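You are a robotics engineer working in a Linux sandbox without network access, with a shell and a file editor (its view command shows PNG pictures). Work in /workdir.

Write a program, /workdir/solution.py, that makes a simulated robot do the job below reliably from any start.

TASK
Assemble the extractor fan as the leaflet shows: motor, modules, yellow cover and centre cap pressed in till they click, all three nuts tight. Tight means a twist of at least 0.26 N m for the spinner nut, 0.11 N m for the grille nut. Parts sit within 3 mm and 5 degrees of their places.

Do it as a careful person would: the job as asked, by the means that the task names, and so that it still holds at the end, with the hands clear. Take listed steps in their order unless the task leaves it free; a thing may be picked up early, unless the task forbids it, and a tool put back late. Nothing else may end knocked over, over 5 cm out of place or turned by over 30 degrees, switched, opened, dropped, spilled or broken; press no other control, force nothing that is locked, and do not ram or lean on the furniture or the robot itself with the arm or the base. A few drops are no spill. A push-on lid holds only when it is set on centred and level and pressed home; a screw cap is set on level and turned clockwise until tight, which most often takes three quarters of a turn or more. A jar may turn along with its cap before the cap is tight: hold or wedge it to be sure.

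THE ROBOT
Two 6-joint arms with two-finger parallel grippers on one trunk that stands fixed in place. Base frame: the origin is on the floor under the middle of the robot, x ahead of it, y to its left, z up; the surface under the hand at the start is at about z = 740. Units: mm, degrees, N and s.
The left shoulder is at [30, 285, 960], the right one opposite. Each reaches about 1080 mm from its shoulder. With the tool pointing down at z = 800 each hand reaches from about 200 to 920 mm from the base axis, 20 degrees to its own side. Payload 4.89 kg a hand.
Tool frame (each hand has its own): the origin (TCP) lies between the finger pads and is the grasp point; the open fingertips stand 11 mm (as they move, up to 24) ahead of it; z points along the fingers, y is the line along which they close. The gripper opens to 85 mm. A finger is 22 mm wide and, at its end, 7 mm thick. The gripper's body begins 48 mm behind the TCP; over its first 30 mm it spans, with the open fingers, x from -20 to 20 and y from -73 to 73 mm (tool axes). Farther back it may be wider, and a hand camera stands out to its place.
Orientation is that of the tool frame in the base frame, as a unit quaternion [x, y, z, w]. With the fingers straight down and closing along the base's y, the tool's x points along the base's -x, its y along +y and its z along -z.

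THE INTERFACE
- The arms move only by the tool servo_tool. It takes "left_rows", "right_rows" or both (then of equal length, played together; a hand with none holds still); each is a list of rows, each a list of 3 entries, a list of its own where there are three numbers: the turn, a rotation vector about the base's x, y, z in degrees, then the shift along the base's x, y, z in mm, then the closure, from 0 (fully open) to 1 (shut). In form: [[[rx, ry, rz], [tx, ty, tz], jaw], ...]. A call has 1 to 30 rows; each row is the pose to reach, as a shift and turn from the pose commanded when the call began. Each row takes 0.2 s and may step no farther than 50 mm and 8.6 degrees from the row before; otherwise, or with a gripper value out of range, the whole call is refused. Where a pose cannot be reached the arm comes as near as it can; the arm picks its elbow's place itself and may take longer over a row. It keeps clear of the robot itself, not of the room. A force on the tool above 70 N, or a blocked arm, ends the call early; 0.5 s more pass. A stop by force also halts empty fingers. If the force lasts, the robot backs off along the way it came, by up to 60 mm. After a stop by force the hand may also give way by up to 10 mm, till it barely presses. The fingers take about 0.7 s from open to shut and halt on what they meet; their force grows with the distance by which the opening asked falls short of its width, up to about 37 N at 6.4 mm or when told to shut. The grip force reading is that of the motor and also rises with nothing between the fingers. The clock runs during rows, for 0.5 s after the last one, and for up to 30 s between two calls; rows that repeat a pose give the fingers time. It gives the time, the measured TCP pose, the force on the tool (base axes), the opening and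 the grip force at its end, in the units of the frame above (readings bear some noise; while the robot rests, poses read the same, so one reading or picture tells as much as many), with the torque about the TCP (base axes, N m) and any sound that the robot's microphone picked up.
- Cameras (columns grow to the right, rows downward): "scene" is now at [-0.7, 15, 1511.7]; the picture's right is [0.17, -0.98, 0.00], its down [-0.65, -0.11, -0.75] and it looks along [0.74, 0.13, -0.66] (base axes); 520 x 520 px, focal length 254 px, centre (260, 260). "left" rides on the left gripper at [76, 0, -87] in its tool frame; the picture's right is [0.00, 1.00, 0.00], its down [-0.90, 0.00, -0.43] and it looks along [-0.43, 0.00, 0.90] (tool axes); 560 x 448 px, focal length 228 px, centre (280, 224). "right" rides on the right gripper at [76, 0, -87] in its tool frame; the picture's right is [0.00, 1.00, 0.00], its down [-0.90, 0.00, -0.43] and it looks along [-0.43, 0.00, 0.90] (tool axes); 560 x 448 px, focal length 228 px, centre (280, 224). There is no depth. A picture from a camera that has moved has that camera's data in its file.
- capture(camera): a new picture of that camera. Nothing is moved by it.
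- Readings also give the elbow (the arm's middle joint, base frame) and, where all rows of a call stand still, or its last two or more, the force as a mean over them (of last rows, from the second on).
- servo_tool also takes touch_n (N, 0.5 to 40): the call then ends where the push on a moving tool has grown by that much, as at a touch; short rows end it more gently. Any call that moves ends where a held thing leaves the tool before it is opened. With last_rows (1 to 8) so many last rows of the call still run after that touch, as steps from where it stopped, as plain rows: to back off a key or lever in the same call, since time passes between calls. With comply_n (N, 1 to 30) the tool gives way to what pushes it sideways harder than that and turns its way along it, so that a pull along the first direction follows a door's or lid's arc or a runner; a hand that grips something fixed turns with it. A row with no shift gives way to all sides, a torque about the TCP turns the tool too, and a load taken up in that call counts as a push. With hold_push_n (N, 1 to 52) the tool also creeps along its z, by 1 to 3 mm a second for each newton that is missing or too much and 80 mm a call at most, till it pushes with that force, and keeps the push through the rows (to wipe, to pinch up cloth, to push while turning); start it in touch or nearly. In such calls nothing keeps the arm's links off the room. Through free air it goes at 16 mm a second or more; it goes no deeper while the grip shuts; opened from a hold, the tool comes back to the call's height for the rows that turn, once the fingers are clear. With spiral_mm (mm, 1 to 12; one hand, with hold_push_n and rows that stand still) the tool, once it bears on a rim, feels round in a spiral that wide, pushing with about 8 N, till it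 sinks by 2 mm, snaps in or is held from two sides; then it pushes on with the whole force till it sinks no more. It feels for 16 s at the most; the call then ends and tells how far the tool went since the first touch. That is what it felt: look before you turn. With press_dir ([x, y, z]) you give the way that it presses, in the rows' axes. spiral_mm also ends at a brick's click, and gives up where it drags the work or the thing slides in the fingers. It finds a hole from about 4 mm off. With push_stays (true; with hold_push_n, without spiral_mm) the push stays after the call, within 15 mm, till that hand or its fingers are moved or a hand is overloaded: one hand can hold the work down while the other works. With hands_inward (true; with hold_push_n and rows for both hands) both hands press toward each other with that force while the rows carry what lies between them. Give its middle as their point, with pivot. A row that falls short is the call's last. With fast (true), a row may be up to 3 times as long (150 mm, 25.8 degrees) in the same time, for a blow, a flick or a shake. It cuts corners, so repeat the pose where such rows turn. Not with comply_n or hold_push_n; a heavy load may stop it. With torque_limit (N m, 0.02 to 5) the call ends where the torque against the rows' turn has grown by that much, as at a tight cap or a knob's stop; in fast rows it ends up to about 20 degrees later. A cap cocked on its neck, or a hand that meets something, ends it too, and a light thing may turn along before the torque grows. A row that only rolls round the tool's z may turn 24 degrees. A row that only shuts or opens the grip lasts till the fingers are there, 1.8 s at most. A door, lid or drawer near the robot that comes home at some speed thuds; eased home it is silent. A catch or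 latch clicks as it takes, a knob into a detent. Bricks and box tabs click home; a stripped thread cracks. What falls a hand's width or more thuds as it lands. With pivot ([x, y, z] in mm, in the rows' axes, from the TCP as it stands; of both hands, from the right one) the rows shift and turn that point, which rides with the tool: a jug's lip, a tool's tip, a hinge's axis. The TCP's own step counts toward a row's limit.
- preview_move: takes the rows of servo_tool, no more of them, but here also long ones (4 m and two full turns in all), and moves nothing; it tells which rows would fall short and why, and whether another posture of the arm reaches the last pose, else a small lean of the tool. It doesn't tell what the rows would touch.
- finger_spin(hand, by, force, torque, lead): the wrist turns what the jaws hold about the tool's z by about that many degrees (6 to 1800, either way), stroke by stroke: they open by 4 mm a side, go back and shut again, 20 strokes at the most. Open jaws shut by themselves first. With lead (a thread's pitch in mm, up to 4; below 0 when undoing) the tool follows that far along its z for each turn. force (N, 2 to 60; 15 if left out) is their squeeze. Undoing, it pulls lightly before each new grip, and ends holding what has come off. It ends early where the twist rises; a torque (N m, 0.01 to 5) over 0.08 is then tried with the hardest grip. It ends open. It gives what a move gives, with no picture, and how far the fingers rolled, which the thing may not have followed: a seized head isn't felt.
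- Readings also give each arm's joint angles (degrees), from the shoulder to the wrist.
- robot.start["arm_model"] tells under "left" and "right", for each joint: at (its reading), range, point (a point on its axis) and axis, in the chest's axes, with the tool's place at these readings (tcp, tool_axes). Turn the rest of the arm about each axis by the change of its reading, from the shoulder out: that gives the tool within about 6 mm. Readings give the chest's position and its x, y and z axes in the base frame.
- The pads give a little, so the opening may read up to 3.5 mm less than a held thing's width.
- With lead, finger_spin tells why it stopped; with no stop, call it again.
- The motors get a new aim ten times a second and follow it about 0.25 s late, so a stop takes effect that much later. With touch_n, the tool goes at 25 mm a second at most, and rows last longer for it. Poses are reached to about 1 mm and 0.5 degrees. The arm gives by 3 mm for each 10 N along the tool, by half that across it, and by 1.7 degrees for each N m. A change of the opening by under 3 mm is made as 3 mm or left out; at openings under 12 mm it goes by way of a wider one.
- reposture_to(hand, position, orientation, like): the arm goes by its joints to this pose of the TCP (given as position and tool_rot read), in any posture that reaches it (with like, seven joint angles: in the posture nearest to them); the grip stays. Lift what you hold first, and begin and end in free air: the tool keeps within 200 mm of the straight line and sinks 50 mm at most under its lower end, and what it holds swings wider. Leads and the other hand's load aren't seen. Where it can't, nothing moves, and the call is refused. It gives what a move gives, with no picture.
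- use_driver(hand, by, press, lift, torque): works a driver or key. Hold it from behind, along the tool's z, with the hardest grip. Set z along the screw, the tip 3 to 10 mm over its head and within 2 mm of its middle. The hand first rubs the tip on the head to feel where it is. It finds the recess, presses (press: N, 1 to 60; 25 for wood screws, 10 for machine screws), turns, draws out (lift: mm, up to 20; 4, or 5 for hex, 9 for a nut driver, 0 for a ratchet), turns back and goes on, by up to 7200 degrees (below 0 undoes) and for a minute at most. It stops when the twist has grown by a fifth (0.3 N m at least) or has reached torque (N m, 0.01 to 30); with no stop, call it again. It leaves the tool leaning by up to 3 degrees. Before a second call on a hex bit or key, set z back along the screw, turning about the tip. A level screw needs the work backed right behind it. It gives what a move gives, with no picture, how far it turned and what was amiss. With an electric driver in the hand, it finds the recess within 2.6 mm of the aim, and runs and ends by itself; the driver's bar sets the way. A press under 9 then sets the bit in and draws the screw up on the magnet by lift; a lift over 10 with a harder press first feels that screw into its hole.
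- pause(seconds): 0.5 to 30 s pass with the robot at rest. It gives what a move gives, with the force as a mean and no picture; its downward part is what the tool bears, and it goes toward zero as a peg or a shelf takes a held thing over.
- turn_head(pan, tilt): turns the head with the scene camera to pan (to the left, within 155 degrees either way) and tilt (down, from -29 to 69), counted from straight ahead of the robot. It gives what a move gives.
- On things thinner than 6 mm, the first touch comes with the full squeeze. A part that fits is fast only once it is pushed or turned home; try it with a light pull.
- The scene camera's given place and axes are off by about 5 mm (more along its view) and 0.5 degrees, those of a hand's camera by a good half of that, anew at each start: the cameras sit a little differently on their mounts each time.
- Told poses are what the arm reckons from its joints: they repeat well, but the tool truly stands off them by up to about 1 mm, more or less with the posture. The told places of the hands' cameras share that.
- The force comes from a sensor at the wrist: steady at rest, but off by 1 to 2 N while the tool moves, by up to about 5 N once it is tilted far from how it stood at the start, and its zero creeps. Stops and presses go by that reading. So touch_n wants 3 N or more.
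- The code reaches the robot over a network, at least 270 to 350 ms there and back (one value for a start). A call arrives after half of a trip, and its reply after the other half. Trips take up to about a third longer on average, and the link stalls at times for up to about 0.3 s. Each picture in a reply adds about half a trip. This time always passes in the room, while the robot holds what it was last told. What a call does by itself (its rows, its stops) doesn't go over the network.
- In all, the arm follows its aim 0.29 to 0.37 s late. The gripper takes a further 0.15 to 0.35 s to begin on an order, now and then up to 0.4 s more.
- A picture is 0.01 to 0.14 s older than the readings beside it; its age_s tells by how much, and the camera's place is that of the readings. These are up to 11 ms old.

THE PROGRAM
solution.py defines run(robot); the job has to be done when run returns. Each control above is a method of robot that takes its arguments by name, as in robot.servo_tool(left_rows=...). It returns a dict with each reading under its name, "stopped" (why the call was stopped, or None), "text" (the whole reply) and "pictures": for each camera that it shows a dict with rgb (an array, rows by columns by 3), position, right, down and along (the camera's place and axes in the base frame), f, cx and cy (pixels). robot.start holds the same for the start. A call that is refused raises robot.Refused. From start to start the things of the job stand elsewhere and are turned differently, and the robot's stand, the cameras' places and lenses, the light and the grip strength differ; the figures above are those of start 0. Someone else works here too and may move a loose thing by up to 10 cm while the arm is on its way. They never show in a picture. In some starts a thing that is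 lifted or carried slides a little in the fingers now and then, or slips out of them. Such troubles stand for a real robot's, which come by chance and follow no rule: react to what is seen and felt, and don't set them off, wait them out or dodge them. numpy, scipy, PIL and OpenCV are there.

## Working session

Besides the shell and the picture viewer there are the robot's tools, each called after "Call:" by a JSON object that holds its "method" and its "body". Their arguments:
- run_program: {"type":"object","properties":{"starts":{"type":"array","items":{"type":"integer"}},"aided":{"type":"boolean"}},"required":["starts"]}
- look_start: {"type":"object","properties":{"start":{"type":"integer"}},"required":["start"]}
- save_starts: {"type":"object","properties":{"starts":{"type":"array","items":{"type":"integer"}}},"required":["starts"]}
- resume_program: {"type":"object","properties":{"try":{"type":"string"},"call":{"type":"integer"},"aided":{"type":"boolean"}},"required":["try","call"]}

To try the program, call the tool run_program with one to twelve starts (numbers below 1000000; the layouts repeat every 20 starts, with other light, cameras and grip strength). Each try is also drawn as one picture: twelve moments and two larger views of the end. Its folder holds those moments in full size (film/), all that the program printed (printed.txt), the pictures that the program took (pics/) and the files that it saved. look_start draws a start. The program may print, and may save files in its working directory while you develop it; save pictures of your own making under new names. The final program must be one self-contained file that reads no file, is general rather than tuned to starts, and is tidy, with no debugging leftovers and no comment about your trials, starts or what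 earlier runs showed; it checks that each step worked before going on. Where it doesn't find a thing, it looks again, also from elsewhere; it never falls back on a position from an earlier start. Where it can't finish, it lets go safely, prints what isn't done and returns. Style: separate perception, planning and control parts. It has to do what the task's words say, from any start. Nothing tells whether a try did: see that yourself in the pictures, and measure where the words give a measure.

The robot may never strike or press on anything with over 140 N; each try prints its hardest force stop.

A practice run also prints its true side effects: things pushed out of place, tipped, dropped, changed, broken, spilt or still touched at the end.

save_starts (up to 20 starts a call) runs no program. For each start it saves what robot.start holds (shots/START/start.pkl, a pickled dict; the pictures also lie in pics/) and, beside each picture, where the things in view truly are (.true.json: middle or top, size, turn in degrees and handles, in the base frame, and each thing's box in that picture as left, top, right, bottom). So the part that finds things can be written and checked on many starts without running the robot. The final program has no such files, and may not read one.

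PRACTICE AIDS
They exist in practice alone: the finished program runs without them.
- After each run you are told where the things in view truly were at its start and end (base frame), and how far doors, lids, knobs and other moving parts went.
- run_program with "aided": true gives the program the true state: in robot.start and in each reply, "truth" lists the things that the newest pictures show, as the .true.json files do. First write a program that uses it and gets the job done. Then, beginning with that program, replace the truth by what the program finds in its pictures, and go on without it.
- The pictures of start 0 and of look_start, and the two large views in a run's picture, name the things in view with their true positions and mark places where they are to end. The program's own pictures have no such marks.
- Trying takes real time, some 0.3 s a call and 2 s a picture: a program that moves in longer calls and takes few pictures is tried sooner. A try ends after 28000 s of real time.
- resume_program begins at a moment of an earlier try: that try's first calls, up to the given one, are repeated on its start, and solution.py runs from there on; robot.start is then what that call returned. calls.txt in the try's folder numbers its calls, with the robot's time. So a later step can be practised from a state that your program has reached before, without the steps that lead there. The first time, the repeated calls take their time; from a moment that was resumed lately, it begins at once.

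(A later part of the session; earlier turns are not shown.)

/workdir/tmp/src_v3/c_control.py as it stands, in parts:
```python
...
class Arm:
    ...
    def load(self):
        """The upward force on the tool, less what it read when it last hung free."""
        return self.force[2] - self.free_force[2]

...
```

Call:
{"method": "run_program", "body": {"starts": [83,92,93,94,95,96,97,98,99,100,101,102]}}

```text
start 83: the program ran to its end; ended at 734 s after 249 calls; force stops 0; side effects: none; picture: runs/034_start83/film.png
truly, at the start (base frame, mm): fan housing middle [580.0, 49.0, 802.0], turned -24.0 degrees; fan impeller middle [713.0, -233.0, 760.0], turned -92.0 degrees; motor capacitor middle [586.0, -360.0, 760.0], turned -92.0 degrees; insect screen middle [560.0, 320.0, 753.0], turned -90.0 degrees; front grille middle [725.0, 320.0, 778.0], turned -90.0 degrees; fan motor middle [720.0, -390.0, 782.0], turned -92.0 degrees; spinner nut middle [645.0, -397.0, 750.0], turned -92.0 degrees; timer module middle [601.0, -211.0, 756.0], turned -92.0 degrees; humidity sensor middle [606.0, -269.0, 756.0], turned -79.0 degrees; terminal cover middle [526.0, -223.0, 752.0], turned -92.0 degrees; grille nut middle [523.0, -313.0, 750.0], turned -92.0 degrees; grille nut middle [520.0, -388.0, 750.0], turned -92.0 degrees; centre cap middle [647.0, -322.0, 750.0], turned -92.0 degrees; module tray middle [628.0, -302.0, 745.0], turned -92.0 degrees; green parts tray middle [665.0, 320.0, 745.0], turned -90.0 degrees; yellow t-shirt middle [933.0, -406.0, 776.0], its own corners (two of the hem, then the upper outer ends) [[854.0, -410.0, 745.0], [926.0, -402.0, 745.0], [982.0, -504.0, 745.0], [878.0, -329.0, 745.0]], the middle of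 its top edge [1017.0, -429.0, 749.0], 21% lying open
truly, at the end (base frame, mm): fan housing middle [580.0, 49.0, 802.0], turned -24.0 degrees; fan impeller middle [580.0, 50.0, 816.0], turned -69.0 degrees; motor capacitor middle [663.0, 82.0, 822.0], turned -72.0 degrees; insect screen middle [581.0, 49.0, 835.0], turned -109.0 degrees; front grille middle [580.0, 49.0, 836.0], turned -24.0 degrees; spinner nut middle [580.0, 49.0, 839.0], turned -89.0 degrees; terminal cover middle [568.0, 132.0, 815.0], turned -24.0 degrees; grille nut middle [514.0, 79.0, 857.0], turned 34.0 degrees; centre cap middle [580.0, 49.0, 870.0], turned -56.0 degrees; module tray middle [628.0, -302.0, 745.0], turned -92.0 degrees; green parts tray middle [665.0, 320.0, 745.0], turned -90.0 degrees
The fan is assembled.

start 92: the program ran to its end; ended at 704 s after 251 calls; force stops 0; side effects: none; picture: runs/034_start92/film.png
truly, at the start (base frame, mm): fan housing middle [541.0, 37.0, 802.0], turned -52.0 degrees; fan impeller middle [664.0, -229.0, 760.0], turned -94.0 degrees; motor capacitor middle [534.0, -353.0, 760.0], turned -94.0 degrees; insect screen middle [508.0, 344.0, 753.0], turned -89.0 degrees; front grille middle [673.0, 346.0, 778.0], turned -89.0 degrees; fan motor middle [667.0, -386.0, 782.0], turned -94.0 degrees; spinner nut middle [592.0, -391.0, 750.0], turned -94.0 degrees; timer module middle [554.0, -203.0, 756.0], turned -94.0 degrees; humidity sensor middle [567.0, -255.0, 756.0], turned 33.0 degrees; terminal cover middle [478.0, -214.0, 752.0], turned -94.0 degrees; grille nut middle [472.0, -303.0, 750.0], turned -94.0 degrees; grille nut middle [467.0, -378.0, 750.0], turned -94.0 degrees; centre cap middle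 [597.0, -316.0, 750.0], turned -94.0 degrees; module tray middle [578.0, -295.0, 745.0], turned -94.0 degrees; green parts tray middle [613.0, 346.0, 745.0], turned -89.0 degrees
truly, at the end (base frame, mm): fan housing middle [543.0, 38.0, 802.0], turned -55.0 degrees; fan impeller middle [543.0, 39.0, 816.0], turned -71.0 degrees; motor capacitor middle [631.0, 24.0, 822.0], turned -103.0 degrees; insect screen middle [543.0, 37.0, 835.0], turned -107.0 degrees; front grille middle [543.0, 38.0, 836.0], turned -54.0 degrees; fan motor middle [543.0, 38.0, 804.0], turned -72.0 degrees; spinner nut middle [543.0, 38.0, 839.0], turned -91.0 degrees; terminal cover middle [574.0, 115.0, 815.0], turned -54.0 degrees; grille nut middle [586.0, -22.0, 857.0], turned -172.0 degrees; grille nut middle [501.0, 97.0, 857.0], turned 7.0 degrees; centre cap middle [543.0, 38.0, 870.0], turned -58.0 degrees; module tray middle [578.0, -295.0, 745.0], turned -94.0 degrees; green parts tray middle [613.0, 346.0, 745.0], turned -89.0 degrees
The fan is assembled.

start 93: the program ran to its end; ended at 741 s after 257 calls; force stops 0; side effects: none; picture: runs/034_start93/film.png
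truly, at the start (base frame, mm): fan housing middle [558.0, 108.0, 802.0], turned 163.0 degrees; fan impeller middle [726.0, -138.0, 760.0], turned -93.0 degrees; motor capacitor middle [598.0, -263.0, 760.0], turned -93.0 degrees; insect screen middle [560.0, 420.0, 753.0], turned -90.0 degrees; front grille middle [725.0, 420.0, 778.0], turned -90.0 degrees; fan motor middle [731.0, -295.0, 782.0], turned -93.0 degrees; spinner nut middle [656.0, -301.0, 750.0], turned -93.0 degrees; timer module middle [615.0, -114.0, 756.0], turned -93.0 degrees; humidity sensor middle [600.0, -178.0, 756.0], turned -93.0 degrees; terminal cover middle [540.0, -125.0, 752.0], turned -93.0 degrees; grille nut middle [535.0, -215.0, 750.0], turned -93.0 degrees; grille nut middle [531.0, -290.0, 750.0], turned -93.0 degrees; centre cap middle [659.0, -237.0, 750.0], turned 137.0 degrees; module tray middle [641.0, -205.0, 745.0], turned -93.0 degrees; green parts tray middle [665.0, 420.0, 745.0], turned -90.0 degrees; fan leaflet middle [917.0, 63.0, 873.0], turned -88.0 degrees
truly, at the end (base frame, mm): fan housing middle [558.0, 108.0, 802.0], turned 162.0 degrees; fan impeller middle [558.0, 109.0, 816.0], turned -77.0 degrees; motor capacitor middle [479.0, 67.0, 822.0], turned 98.0 degrees; insect screen middle [558.0, 108.0, 835.0], turned -108.0 degrees; front grille middle [558.0, 108.0, 836.0], turned 161.0 degrees; fan motor middle [558.0, 108.0, 804.0], turned -66.0 degrees; spinner nut middle [558.0, 108.0, 839.0], turned -85.0 degrees; terminal cover middle [579.0, 27.0, 815.0], turned 162.0 degrees; grille nut middle [489.0, 131.0, 857.0], turned 39.0 degrees; grille nut middle [627.0, 85.0, 857.0], turned -136.0 degrees; centre cap middle [558.0, 108.0, 870.0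], turned 178.0 degrees; green parts tray middle [665.0, 420.0, 745.0], turned -90.0 degrees; module tray middle [641.0, -205.0, 745.0], turned -93.0 degrees
The fan is assembled.

start 94: the program ran to its end; ended at 746 s after 260 calls; force stops 0; side effects: none; picture: runs/034_start94/film.png
truly, at the start (base frame, mm): fan housing middle [669.0, 118.0, 802.0], turned 107.0 degrees; fan impeller middle [777.0, -119.0, 760.0], turned -90.0 degrees; motor capacitor middle [655.0, -250.0, 760.0], turned -90.0 degrees; insect screen middle [646.0, 475.0, 753.0], turned -100.0 degrees; front grille middle [808.0, 446.0, 778.0], turned -100.0 degrees; fan motor middle [790.0, -275.0, 782.0], turned -90.0 degrees; spinner nut middle [715.0, -285.0, 750.0], turned -90.0 degrees; timer module middle [665.0, -100.0, 756.0], turned -90.0 degrees; humidity sensor middle [653.0, -165.0, 756.0], turned -90.0 degrees; terminal cover middle [590.0, -115.0, 752.0], turned -90.0 degrees; grille nut middle [590.0, -205.0, 750.0], turned -90.0 degrees; grille nut middle [590.0, -280.0, 750.0], turned -90.0 degrees; centre cap middle [739.0, -210.0, 750.0], turned 116.0 degrees; module tray middle [695.0, -190.0, 745.0], turned -90.0 degrees
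truly, at the end (base frame, mm): fan housing middle [669.0, 118.0, 802.0], turned 103.0 degrees; fan impeller middle [670.0, 119.0, 816.0], turned -119.0 degrees; motor capacitor middle [593.0, 164.0, 822.0], turned 58.0 degrees; insect screen middle [669.0, 117.0, 835.0], turned -112.0 degrees; front grille middle [670.0, 118.0, 836.0], turned 103.0 degrees; spinner nut middle [669.0, 118.0, 839.0], turned -93.0 degrees; terminal cover middle [611.0, 58.0, 815.0], turned 103.0 degrees; grille nut middle [653.0, 189.0, 857.0], turned -12.0 degrees; grille nut middle [686.0, 47.0, 857.0], turned 168.0 degrees; centre cap middle [670.0, 118.0, 870.0], turned 142.0 degrees; green parts tray middle [749.0, 457.0, 745.0], turned -100.0 degrees; module tray middle [695.0, -190.0, 745.0], turned -90.0 degrees
The fan is assembled.

start 95: the program ran to its end; ended at 752 s after 261 calls; force stops 0; side effects: none; picture: runs/034_start95/film.png
truly, at the start (base frame, mm): fan housing middle [723.0, -13.0, 802.0], turned 35.0 degrees; fan impeller middle [872.0, -288.0, 760.0], turned -88.0 degrees; motor capacitor middle [755.0, -424.0, 760.0], turned -88.0 degrees; insect screen middle [710.0, 270.0, 753.0], turned -90.0 degrees; front grille middle [875.0, 270.0, 778.0], turned -90.0 degrees; fan motor middle [890.0, -444.0, 782.0], turned -88.0 degrees; spinner nut middle [816.0, -457.0, 750.0], turned -88.0 degrees; timer module middle [759.0, -273.0, 756.0], turned -88.0 degrees; humidity sensor middle [750.0, -339.0, 756.0], turned -88.0 degrees; terminal cover middle [685.0, -291.0, 752.0], turned -88.0 degrees; grille nut middle [688.0, -381.0, 750.0], turned -88.0 degrees; grille nut middle [691.0, -456.0, 750.0], turned -88.0 degrees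; centre cap middle [835.0, -382.0, 750.0], turned -130.0 degrees
truly, at the end (base frame, mm): fan housing middle [724.0, -13.0, 802.0], turned 35.0 degrees; fan impeller middle [724.0, -11.0, 816.0], turned -82.0 degrees; motor capacitor middle [738.0, 76.0, 822.0], turned -8.0 degrees; insect screen middle [724.0, -13.0, 835.0], turned -109.0 degrees; front grille middle [724.0, -13.0, 836.0], turned 35.0 degrees; spinner nut middle [724.0, -13.0, 839.0], turned -98.0 degrees; terminal cover middle [647.0, 19.0, 815.0], turned 35.0 degrees; grille nut middle [664.0, -54.0, 857.0], turned 116.0 degrees; centre cap middle [724.0, -13.0, 870.0], turned -109.0 degrees; module tray middle [792.0, -362.0, 745.0], turned -88.0 degrees
The fan is assembled.

start 96: the program ran to its end; ended at 766 s after 281 calls; force stops 0; side effects: none; picture: runs/034_start96/film.png
truly, at the start (base frame, mm): fan housing middle [776.0, -6.0, 802.0], turned -170.0 degrees; fan impeller middle [883.0, -237.0, 760.0], turned -93.0 degrees; motor capacitor middle [755.0, -362.0, 760.0], turned -93.0 degrees; insect screen middle [738.0, 371.0, 753.0], turned -96.0 degrees; front grille middle [902.0, 353.0, 778.0], turned -96.0 degrees; fan motor middle [888.0, -394.0, 782.0], turned -93.0 degrees; spinner nut middle [813.0, -400.0, 750.0], turned -93.0 degrees; timer module middle [772.0, -212.0, 756.0], turned -93.0 degrees; humidity sensor middle [757.0, -277.0, 756.0], turned -93.0 degrees; terminal cover middle [697.0, -224.0, 752.0], turned -93.0 degrees; grille nut middle [692.0, -313.0, 750.0], turned -93.0 degrees; grille nut middle [688.0, -388.0, 750.0], turned -93.0 degrees; centre cap middle [817.0, -325.0, 750.0], turned -93.0 degrees;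 module tray middle [798.0, -304.0, 745.0], turned -93.0 degrees
truly, at the end (base frame, mm): fan housing middle [777.0, -7.0, 802.0], turned -170.0 degrees; fan impeller middle [777.0, -5.0, 816.0], turned -78.0 degrees; motor capacitor middle [726.0, -80.0, 822.0], turned 142.0 degrees; insect screen middle [777.0, -7.0, 835.0], turned -117.0 degrees; front grille middle [776.0, -7.0, 836.0], turned -170.0 degrees; spinner nut middle [777.0, -7.0, 839.0], turned -95.0 degrees; terminal cover middle [833.0, -68.0, 815.0], turned -170.0 degrees; grille nut middle [705.0, -19.0, 857.0], turned 54.0 degrees; centre cap middle [776.0, -7.0, 870.0], turned -68.0 degrees
The fan is assembled.

start 97: the program ran to its end; ended at 734 s after 256 calls; force stops 0; side effects: none; picture: runs/034_start97/film.png
truly, at the start (base frame, mm): fan housing middle [578.0, 83.0, 802.0], turned 42.0 degrees; fan impeller middle [662.0, -154.0, 760.0], turned -87.0 degrees; motor capacitor middle [549.0, -292.0, 760.0], turned -87.0 degrees; insect screen middle [510.0, 370.0, 753.0], turned -90.0 degrees; front grille middle [675.0, 370.0, 778.0], turned -90.0 degrees; fan motor middle [685.0, -309.0, 782.0], turned -87.0 degrees; spinner nut middle [611.0, -324.0, 750.0], turned -87.0 degrees; timer module middle [549.0, -142.0, 756.0], turned -87.0 degrees; humidity sensor middle [552.0, -196.0, 756.0], turned 80.0 degrees; terminal cover middle [475.0, -162.0, 752.0], turned -87.0 degrees; grille nut middle [481.0, -251.0, 750.0], turned -87.0 degrees; grille nut middle [485.0, -326.0, 750.0], turned -87.0 degrees; centre cap middle [603.0, -265.0, 750.0], turned -20.0 degrees; green parts tray middle [615.0, 370.0, 745.0], turned -90.0 degrees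; module tray middle [585.0, -230.0, 745.0], turned -87.0 degrees; fan leaflet middle [902.0, 73.0, 873.0], turned -88.0 degrees
truly, at the end (base frame, mm): fan housing middle [580.0, 85.0, 802.0], turned 39.0 degrees; fan impeller middle [580.0, 86.0, 816.0], turned -76.0 degrees; motor capacitor middle [589.0, 173.0, 822.0], turned -3.0 degrees; insect screen middle [580.0, 84.0, 835.0], turned -116.0 degrees; front grille middle [580.0, 84.0, 836.0], turned 38.0 degrees; spinner nut middle [580.0, 85.0, 839.0], turned -95.0 degrees; terminal cover middle [501.0, 111.0, 815.0], turned 39.0 degrees; grille nut middle [637.0, 130.0, 857.0], turned -75.0 degrees; grille nut middle [523.0, 39.0, 857.0], turned 118.0 degrees; centre cap middle [580.0, 84.0, 870.0], turned 18.0 degrees; green parts tray middle [615.0, 370.0, 745.0], turned -90.0 degrees; module tray middle [585.0, -230.0, 745.0], turned -87.0 degrees
The fan is assembled.

start 98: the program ran to its end; ended at 750 s after 264 calls; force stops 0; side effects: none; picture: runs/034_start98/film.png
truly, at the start (base frame, mm): fan housing middle [675.0, 55.0, 802.0], turned 75.0 degrees; fan impeller middle [774.0, -190.0, 760.0], turned -87.0 degrees; motor capacitor middle [659.0, -328.0, 760.0], turned -87.0 degrees; insect screen middle [655.0, 425.0, 753.0], turned -98.0 degrees; front grille middle [818.0, 401.0, 778.0], turned -98.0 degrees; fan motor middle [795.0, -346.0, 782.0], turned -87.0 degrees; spinner nut middle [720.0, -360.0, 750.0], turned -87.0 degrees; timer module middle [661.0, -177.0, 756.0], turned -87.0 degrees; humidity sensor middle [672.0, -229.0, 756.0], turned 77.0 degrees; terminal cover middle [587.0, -196.0, 752.0], turned -87.0 degrees; grille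 nut middle [591.0, -286.0, 750.0], turned -87.0 degrees; grille nut middle [595.0, -361.0, 750.0], turned -87.0 degrees; centre cap middle [716.0, -285.0, 750.0], turned -87.0 degrees; module tray middle [695.0, -266.0, 745.0], turned -87.0 degrees
truly, at the end (base frame, mm): fan housing middle [674.0, 54.0, 802.0], turned 74.0 degrees; fan impeller middle [674.0, 56.0, 816.0], turned -75.0 degrees; insect screen middle [674.0, 54.0, 835.0], turned -110.0 degrees; front grille middle [674.0, 54.0, 836.0], turned 74.0 degrees; fan motor middle [674.0, 54.0, 804.0], turned -75.0 degrees; spinner nut middle [674.0, 54.0, 839.0], turned -106.0 degrees; timer module middle [722.0, -19.0, 818.0], turned 74.0 degrees; terminal cover middle [594.0, 30.0, 815.0], turned 75.0 degrees; grille nut middle [693.0, 125.0, 857.0], turned -40.0 degrees; grille nut middle [654.0, -16.0, 857.0], turned 142.0 degrees; centre cap middle [674.0, 54.0, 870.0], turned -57.0 degrees; module tray middle [695.0, -266.0, 745.0], turned -87.0 degrees; green parts tray middle [759.0, 409.0, 745.0], turned -98.0 degrees
The fan is assembled.

start 99: the program ran to its end; ended at 855 s after 288 calls; force stops 0; side effects: none; picture: runs/034_start99/film.png
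truly, at the start (base frame, mm): fan housing middle [784.0, 69.0, 802.0], turned 117.0 degrees; fan impeller middle [877.0, -169.0, 760.0], turned -90.0 degrees; motor capacitor middle [755.0, -300.0, 760.0], turned -90.0 degrees; insect screen middle [710.0, 370.0, 753.0], turned -90.0 degrees; front grille middle [875.0, 370.0, 778.0], turned -90.0 degrees; fan motor middle [890.0, -325.0, 782.0], turned -90.0 degrees; spinner nut middle [815.0, -335.0, 750.0], turned -90.0 degrees; timer module middle [765.0, -150.0, 756.0], turned -90.0 degrees; humidity sensor middle [753.0, -215.0, 756.0], turned -90.0 degrees; terminal cover middle [690.0, -165.0, 752.0], turned -90.0 degrees; grille nut middle [690.0, -255.0, 750.0], turned -90.0 degrees; grille nut middle [690.0, -330.0, 750.0], turned -90.0 degrees; centre cap middle [815.0, -260.0, 750.0], turned -90.0 degrees
truly, at the end (base frame, mm): fan housing middle [785.0, 70.0, 802.0], turned 117.0 degrees; fan impeller middle [785.0, 71.0, 816.0], turned -75.0 degrees; motor capacitor middle [700.0, 97.0, 822.0], turned 72.0 degrees; insect screen middle [785.0, 68.0, 835.0], turned -109.0 degrees; front grille middle [785.0, 70.0, 836.0], turned 117.0 degrees; fan motor middle [785.0, 70.0, 804.0], turned -75.0 degrees; spinner nut middle [785.0, 70.0, 839.0], turned -166.0 degrees; terminal cover middle [743.0, -2.0, 815.0], turned 117.0 degrees; grille nut middle [818.0, 4.0, 857.0], turned -179.0 degrees; centre cap middle [785.0, 70.0, 870.0], turned -63.0 degrees
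Trying the humidity sensor again: the humidity sensor slipped out of the fingers.
The fan is assembled.

start 100: the program ran to its end; ended at 708 s after 257 calls; force stops 0; side effects: none; picture: runs/034_start100/film.png
truly, at the start (base frame, mm): fan housing middle [581.0, 124.0, 802.0], turned -38.0 degrees; fan impeller middle [727.0, -121.0, 760.0], turned -87.0 degrees; motor capacitor middle [611.0, -257.0, 760.0], turned -87.0 degrees; insect screen middle [556.0, 453.0, 753.0], turned -88.0 degrees; front grille middle [721.0, 458.0, 778.0], turned -88.0 degrees; fan motor middle [747.0, -276.0, 782.0], turned -87.0 degrees; spinner nut middle [672.0, -290.0, 750.0], turned -87.0 degrees; timer module middle [614.0, -107.0, 756.0], turned -87.0 degrees; humidity sensor middle [601.0, -216.0, 756.0], turned 77.0 degrees; terminal cover middle [540.0, -125.0, 752.0], turned -87.0 degrees; grille nut middle [544.0, -215.0, 750.0], turned -87.0 degrees; grille nut middle [547.0, -290.0, 750.0], turned -87.0 degrees; centre cap middle [669.0, -215.0, 750.0], turned -87.0 degrees; module tray middle [648.0, -196.0, 745.0], turned -87.0 degrees; green parts tray middle [661.0, 456.0, 745.0], turned -88.0 degrees
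truly, at the end (base frame, mm): fan housing middle [582.0, 124.0, 802.0], turned -39.0 degrees; fan impeller middle [583.0, 124.0, 816.0], turned -131.0 degrees; motor capacitor middle [670.0, 134.0, 822.0], turned -130.0 degrees; insect screen middle [582.0, 123.0, 835.0], turned -109.0 degrees; front grille middle [582.0, 124.0, 836.0], turned -39.0 degrees; fan motor middle [582.0, 124.0, 804.0], turned -70.0 degrees; spinner nut middle [582.0, 124.0, 839.0], turned -88.0 degrees; terminal cover middle [591.0, 206.0, 815.0], turned -39.0 degrees; grille nut middle [638.0, 77.0, 857.0], turned -151.0 degrees; grille nut middle [525.0, 170.0, 857.0], turned 27.0 degrees; centre cap middle [582.0, 124.0, 870.0], turned -52.0 degrees; green parts tray middle [661.0, 456.0, 745.0], turned -88.0 degrees; module tray middle [648.0, -196.0, 745.0], turned -87.0 degrees
The fan is assembled.

start 101: the program ran to its end; ended at 737 s after 258 calls; force stops 0; side effects: none; picture: runs/034_start101/film.png
truly, at the start (base frame, mm): fan housing middle [669.0, 61.0, 802.0], turned 9.0 degrees; fan impeller middle [827.0, -161.0, 760.0], turned -88.0 degrees; motor capacitor middle [711.0, -297.0, 760.0], turned -88.0 degrees; insect screen middle [686.0, 429.0, 753.0], turned -100.0 degrees; front grille middle [848.0, 401.0, 778.0], turned -100.0 degrees; fan motor middle [847.0, -317.0, 782.0], turned -88.0 degrees; spinner nut middle [772.0, -330.0, 750.0], turned -88.0 degrees; timer module middle [715.0, -147.0, 756.0], turned -88.0 degrees; humidity sensor middle [705.0, -212.0, 756.0], turned -88.0 degrees; terminal cover middle [640.0, -165.0, 752.0], turned -88.0 degrees; grille nut middle [644.0, -255.0, 750.0], turned -88.0 degrees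; grille nut middle [647.0, -330.0, 750.0], turned -88.0 degrees; centre cap middle [769.0, -255.0, 750.0], turned -88.0 degrees; module tray middle [748.0, -236.0, 745.0], turned -88.0 degrees
truly, at the end (base frame, mm): fan housing middle [671.0, 61.0, 802.0], turned 8.0 degrees; fan impeller middle [671.0, 63.0, 816.0], turned -79.0 degrees; motor capacitor middle [723.0, 134.0, 822.0], turned -34.0 degrees; insect screen middle [672.0, 61.0, 835.0], turned -123.0 degrees; front grille middle [672.0, 61.0, 836.0], turned 8.0 degrees; fan motor middle [671.0, 61.0, 804.0], turned -78.0 degrees; spinner nut middle [671.0, 61.0, 839.0], turned -95.0 degrees; terminal cover middle [617.0, 124.0, 815.0], turned 9.0 degrees; grille nut middle [599.0, 51.0, 857.0], turned 77.0 degrees; grille nut middle [744.0, 72.0, 857.0], turned -107.0 degrees; centre cap middle [672.0, 61.0, 870.0], turned -64.0 degrees; green parts tray middle [789.0, 411.0, 745.0], turned -100.0 degrees; module tray middle [748.0, -236.0, 745.0], turned -88.0 degrees
The fan is assembled.

start 102: the program ran to its end; ended at 730 s after 256 calls; force stops 0; side effects: none; picture: runs/034_start102/film.png
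truly, at the start (base frame, mm): fan housing middle [650.0, 84.0, 802.0], turned 65.0 degrees; fan impeller middle [776.0, -196.0, 760.0], turned -93.0 degrees; motor capacitor middle [647.0, -321.0, 760.0], turned -93.0 degrees; insect screen middle [610.0, 370.0, 753.0], turned -90.0 degrees; front grille middle [775.0, 370.0, 778.0], turned -90.0 degrees; fan motor middle [780.0, -353.0, 782.0], turned -93.0 degrees; spinner nut middle [705.0, -359.0, 750.0], turned -93.0 degrees; timer module middle [665.0, -171.0, 756.0], turned -93.0 degrees; humidity sensor middle [650.0, -236.0, 756.0], turned -93.0 degrees; terminal cover middle [590.0, -182.0, 752.0], turned -93.0 degrees; grille nut middle [585.0, -272.0, 750.0], turned -93.0 degrees; grille nut middle [580.0, -347.0, 750.0], turned -93.0 degrees; centre cap middle [709.0, -284.0, 750.0], turned -93.0 degrees; module tray middle [690.0, -263.0, 745.0], turned -93.0 degrees; green parts tray middle [715.0, 370.0, 745.0], turned -90.0 degrees
truly, at the end (base frame, mm): fan housing middle [650.0, 85.0, 802.0], turned 60.0 degrees; fan impeller middle [650.0, 86.0, 816.0], turned -75.0 degrees; motor capacitor middle [625.0, 170.0, 822.0], turned 12.0 degrees; insect screen middle [651.0, 85.0, 835.0], turned -113.0 degrees; front grille middle [650.0, 85.0, 836.0], turned 60.0 degrees; fan motor middle [650.0, 85.0, 804.0], turned -78.0 degrees; spinner nut middle [650.0, 85.0, 839.0], turned -98.0 degrees; humidity sensor middle [736.0, 107.0, 818.0], turned 61.0 degrees; terminal cover middle [567.0, 80.0, 815.0], turned 61.0 degrees; grille nut middle [686.0, 148.0, 857.0], turned -57.0 degrees; grille nut middle [614.0, 21.0, 857.0], turned 122.0 degrees; centre cap middle [650.0, 85.0, 870.0],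 turned -62.0 degrees; green parts tray middle [715.0, 370.0, 745.0], turned -90.0 degrees; module tray middle [690.0, -263.0, 745.0], turned -93.0 degrees
The fan is assembled.
```

View /workdir/runs/034_start99/film.png

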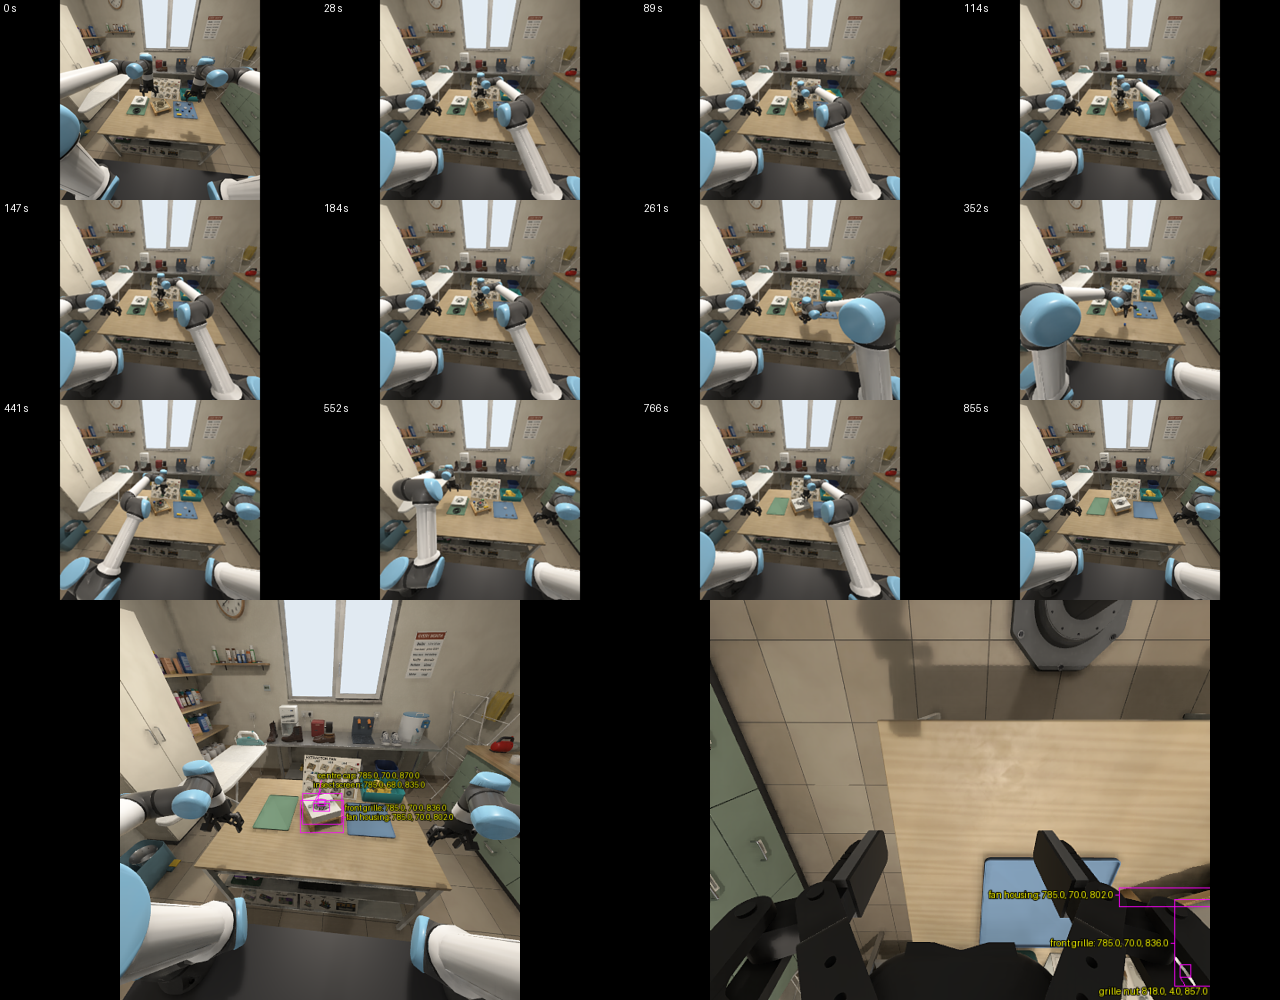

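```bash
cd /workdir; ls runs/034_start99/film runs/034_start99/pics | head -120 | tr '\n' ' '
```

```text
runs/034_start99/film: 00_0s.png 01_28s.png 02_89s.png 03_114s.png 04_147s.png 05_184s.png 06_261s.png 07_352s.png 08_441s.png 09_552s.png 10_766s.png 11_855s.png  runs/034_start99/pics: 000_left.json 000_left.png 000_right.json 000_right.png 000_scene.json 000_scene.png 004_right.json 004_right.png 007_right.json 007_right.png 010_right.json 010_right.png 012_right.json 012_right.png 015_right.json 015_right.png 018_right.json 018_right.png 021_right.json 021_right.png 024_right.json 024_right.png 028_right.json 028_right.png 031_right.json 031_right.png 033_right.json 033_right.png 043_right.json 043_right.png 047_right.json 047_right.png 049_right.json 049_right.png 052_right.json 052_right.png 059_right.json 059_right.png 061_right.json 061_right.png 065_right.json 065_right.png 067_right.json 067_right.png 070_right.json 070_right.png 104_right.json 104_right.png 106_right.json 106_right.png 114_right.json 114_right.png 117_right.json 117_right.png 119_right.json 119_right.png 122_right.json 122_right.png 124_right.json 124_right.png 128_left.json 128_left.png 130_left.json 130_left.png 132_left.json 132_left.png 134_left.json 134_left.png 138_left.json 138_left.png 141_left.json 141_left.png 143_left.json 143_left.png 146_left.json 146_left.png 158_right.json 158_right.png 169_left.json 169_left.png 172_left.json 172_left.png 175_left.json 175_left.png 177_left.json 177_left.png 189_right.json 189_right.png 192_right.json 192_right.png 194_right.json 194_right.png 196_right.json 196_right.png 209_right.json 209_right.png 212_right.json 212_right.png 215_right.json 215_right.png 217_right.json 217_right.png 229_left.json 229_left.png 231_left.json 
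```

```bash
cd /workdir && cat > tools/ends.py <<'EOF'
# montage: per run the last look at the open housing and the last look of all
import sys,glob,json,numpy as np,cv2
from PIL import Image
rows=[]
for run in sorted(glob.glob(f'/workdir/runs/{sys.argv[1]}_start*'),key=lambda r:int(r.split('start')[-1])):
    fs=sorted(f for f in glob.glob(run+'/pics/*.png') if 'scene' not in f)[2:]
    P=[json.load(open(f[:-4]+'.json')) for f in fs]
    high=[i for i,p in enumerate(P) if abs(p['position'][2]-(940+86.6))<2.5 and 'left' in fs[i]]
    pick=[fs[high[-1]] if high else fs[0],fs[-1]]
    ims=[]
    for f in pick:
        im=np.array(Image.open(f).convert('RGB'))[40:380,110:450]
        im=(255*(im/255.)**.75).astype(np.uint8); im=cv2.resize(im,(300,300),interpolation=cv2.INTER_AREA)
        cv2.putText(im,run.split('start')[-1]+' '+f.split('/')[-1][:5],(3,14),0,.5,(255,0,0),1,cv2.LINE_AA); ims.append(im)
    rows.append(np.hstack(ims))
while len(rows)%3: rows.append(np.zeros_like(rows[0]))
Image.fromarray(np.vstack([np.hstack(rows[i:i+3]) for i in range(0,len(rows),3)])).save('/workdir/tmp/a.png')
EOF
./py tools/ends.py 034
```

```text
(no output)
```

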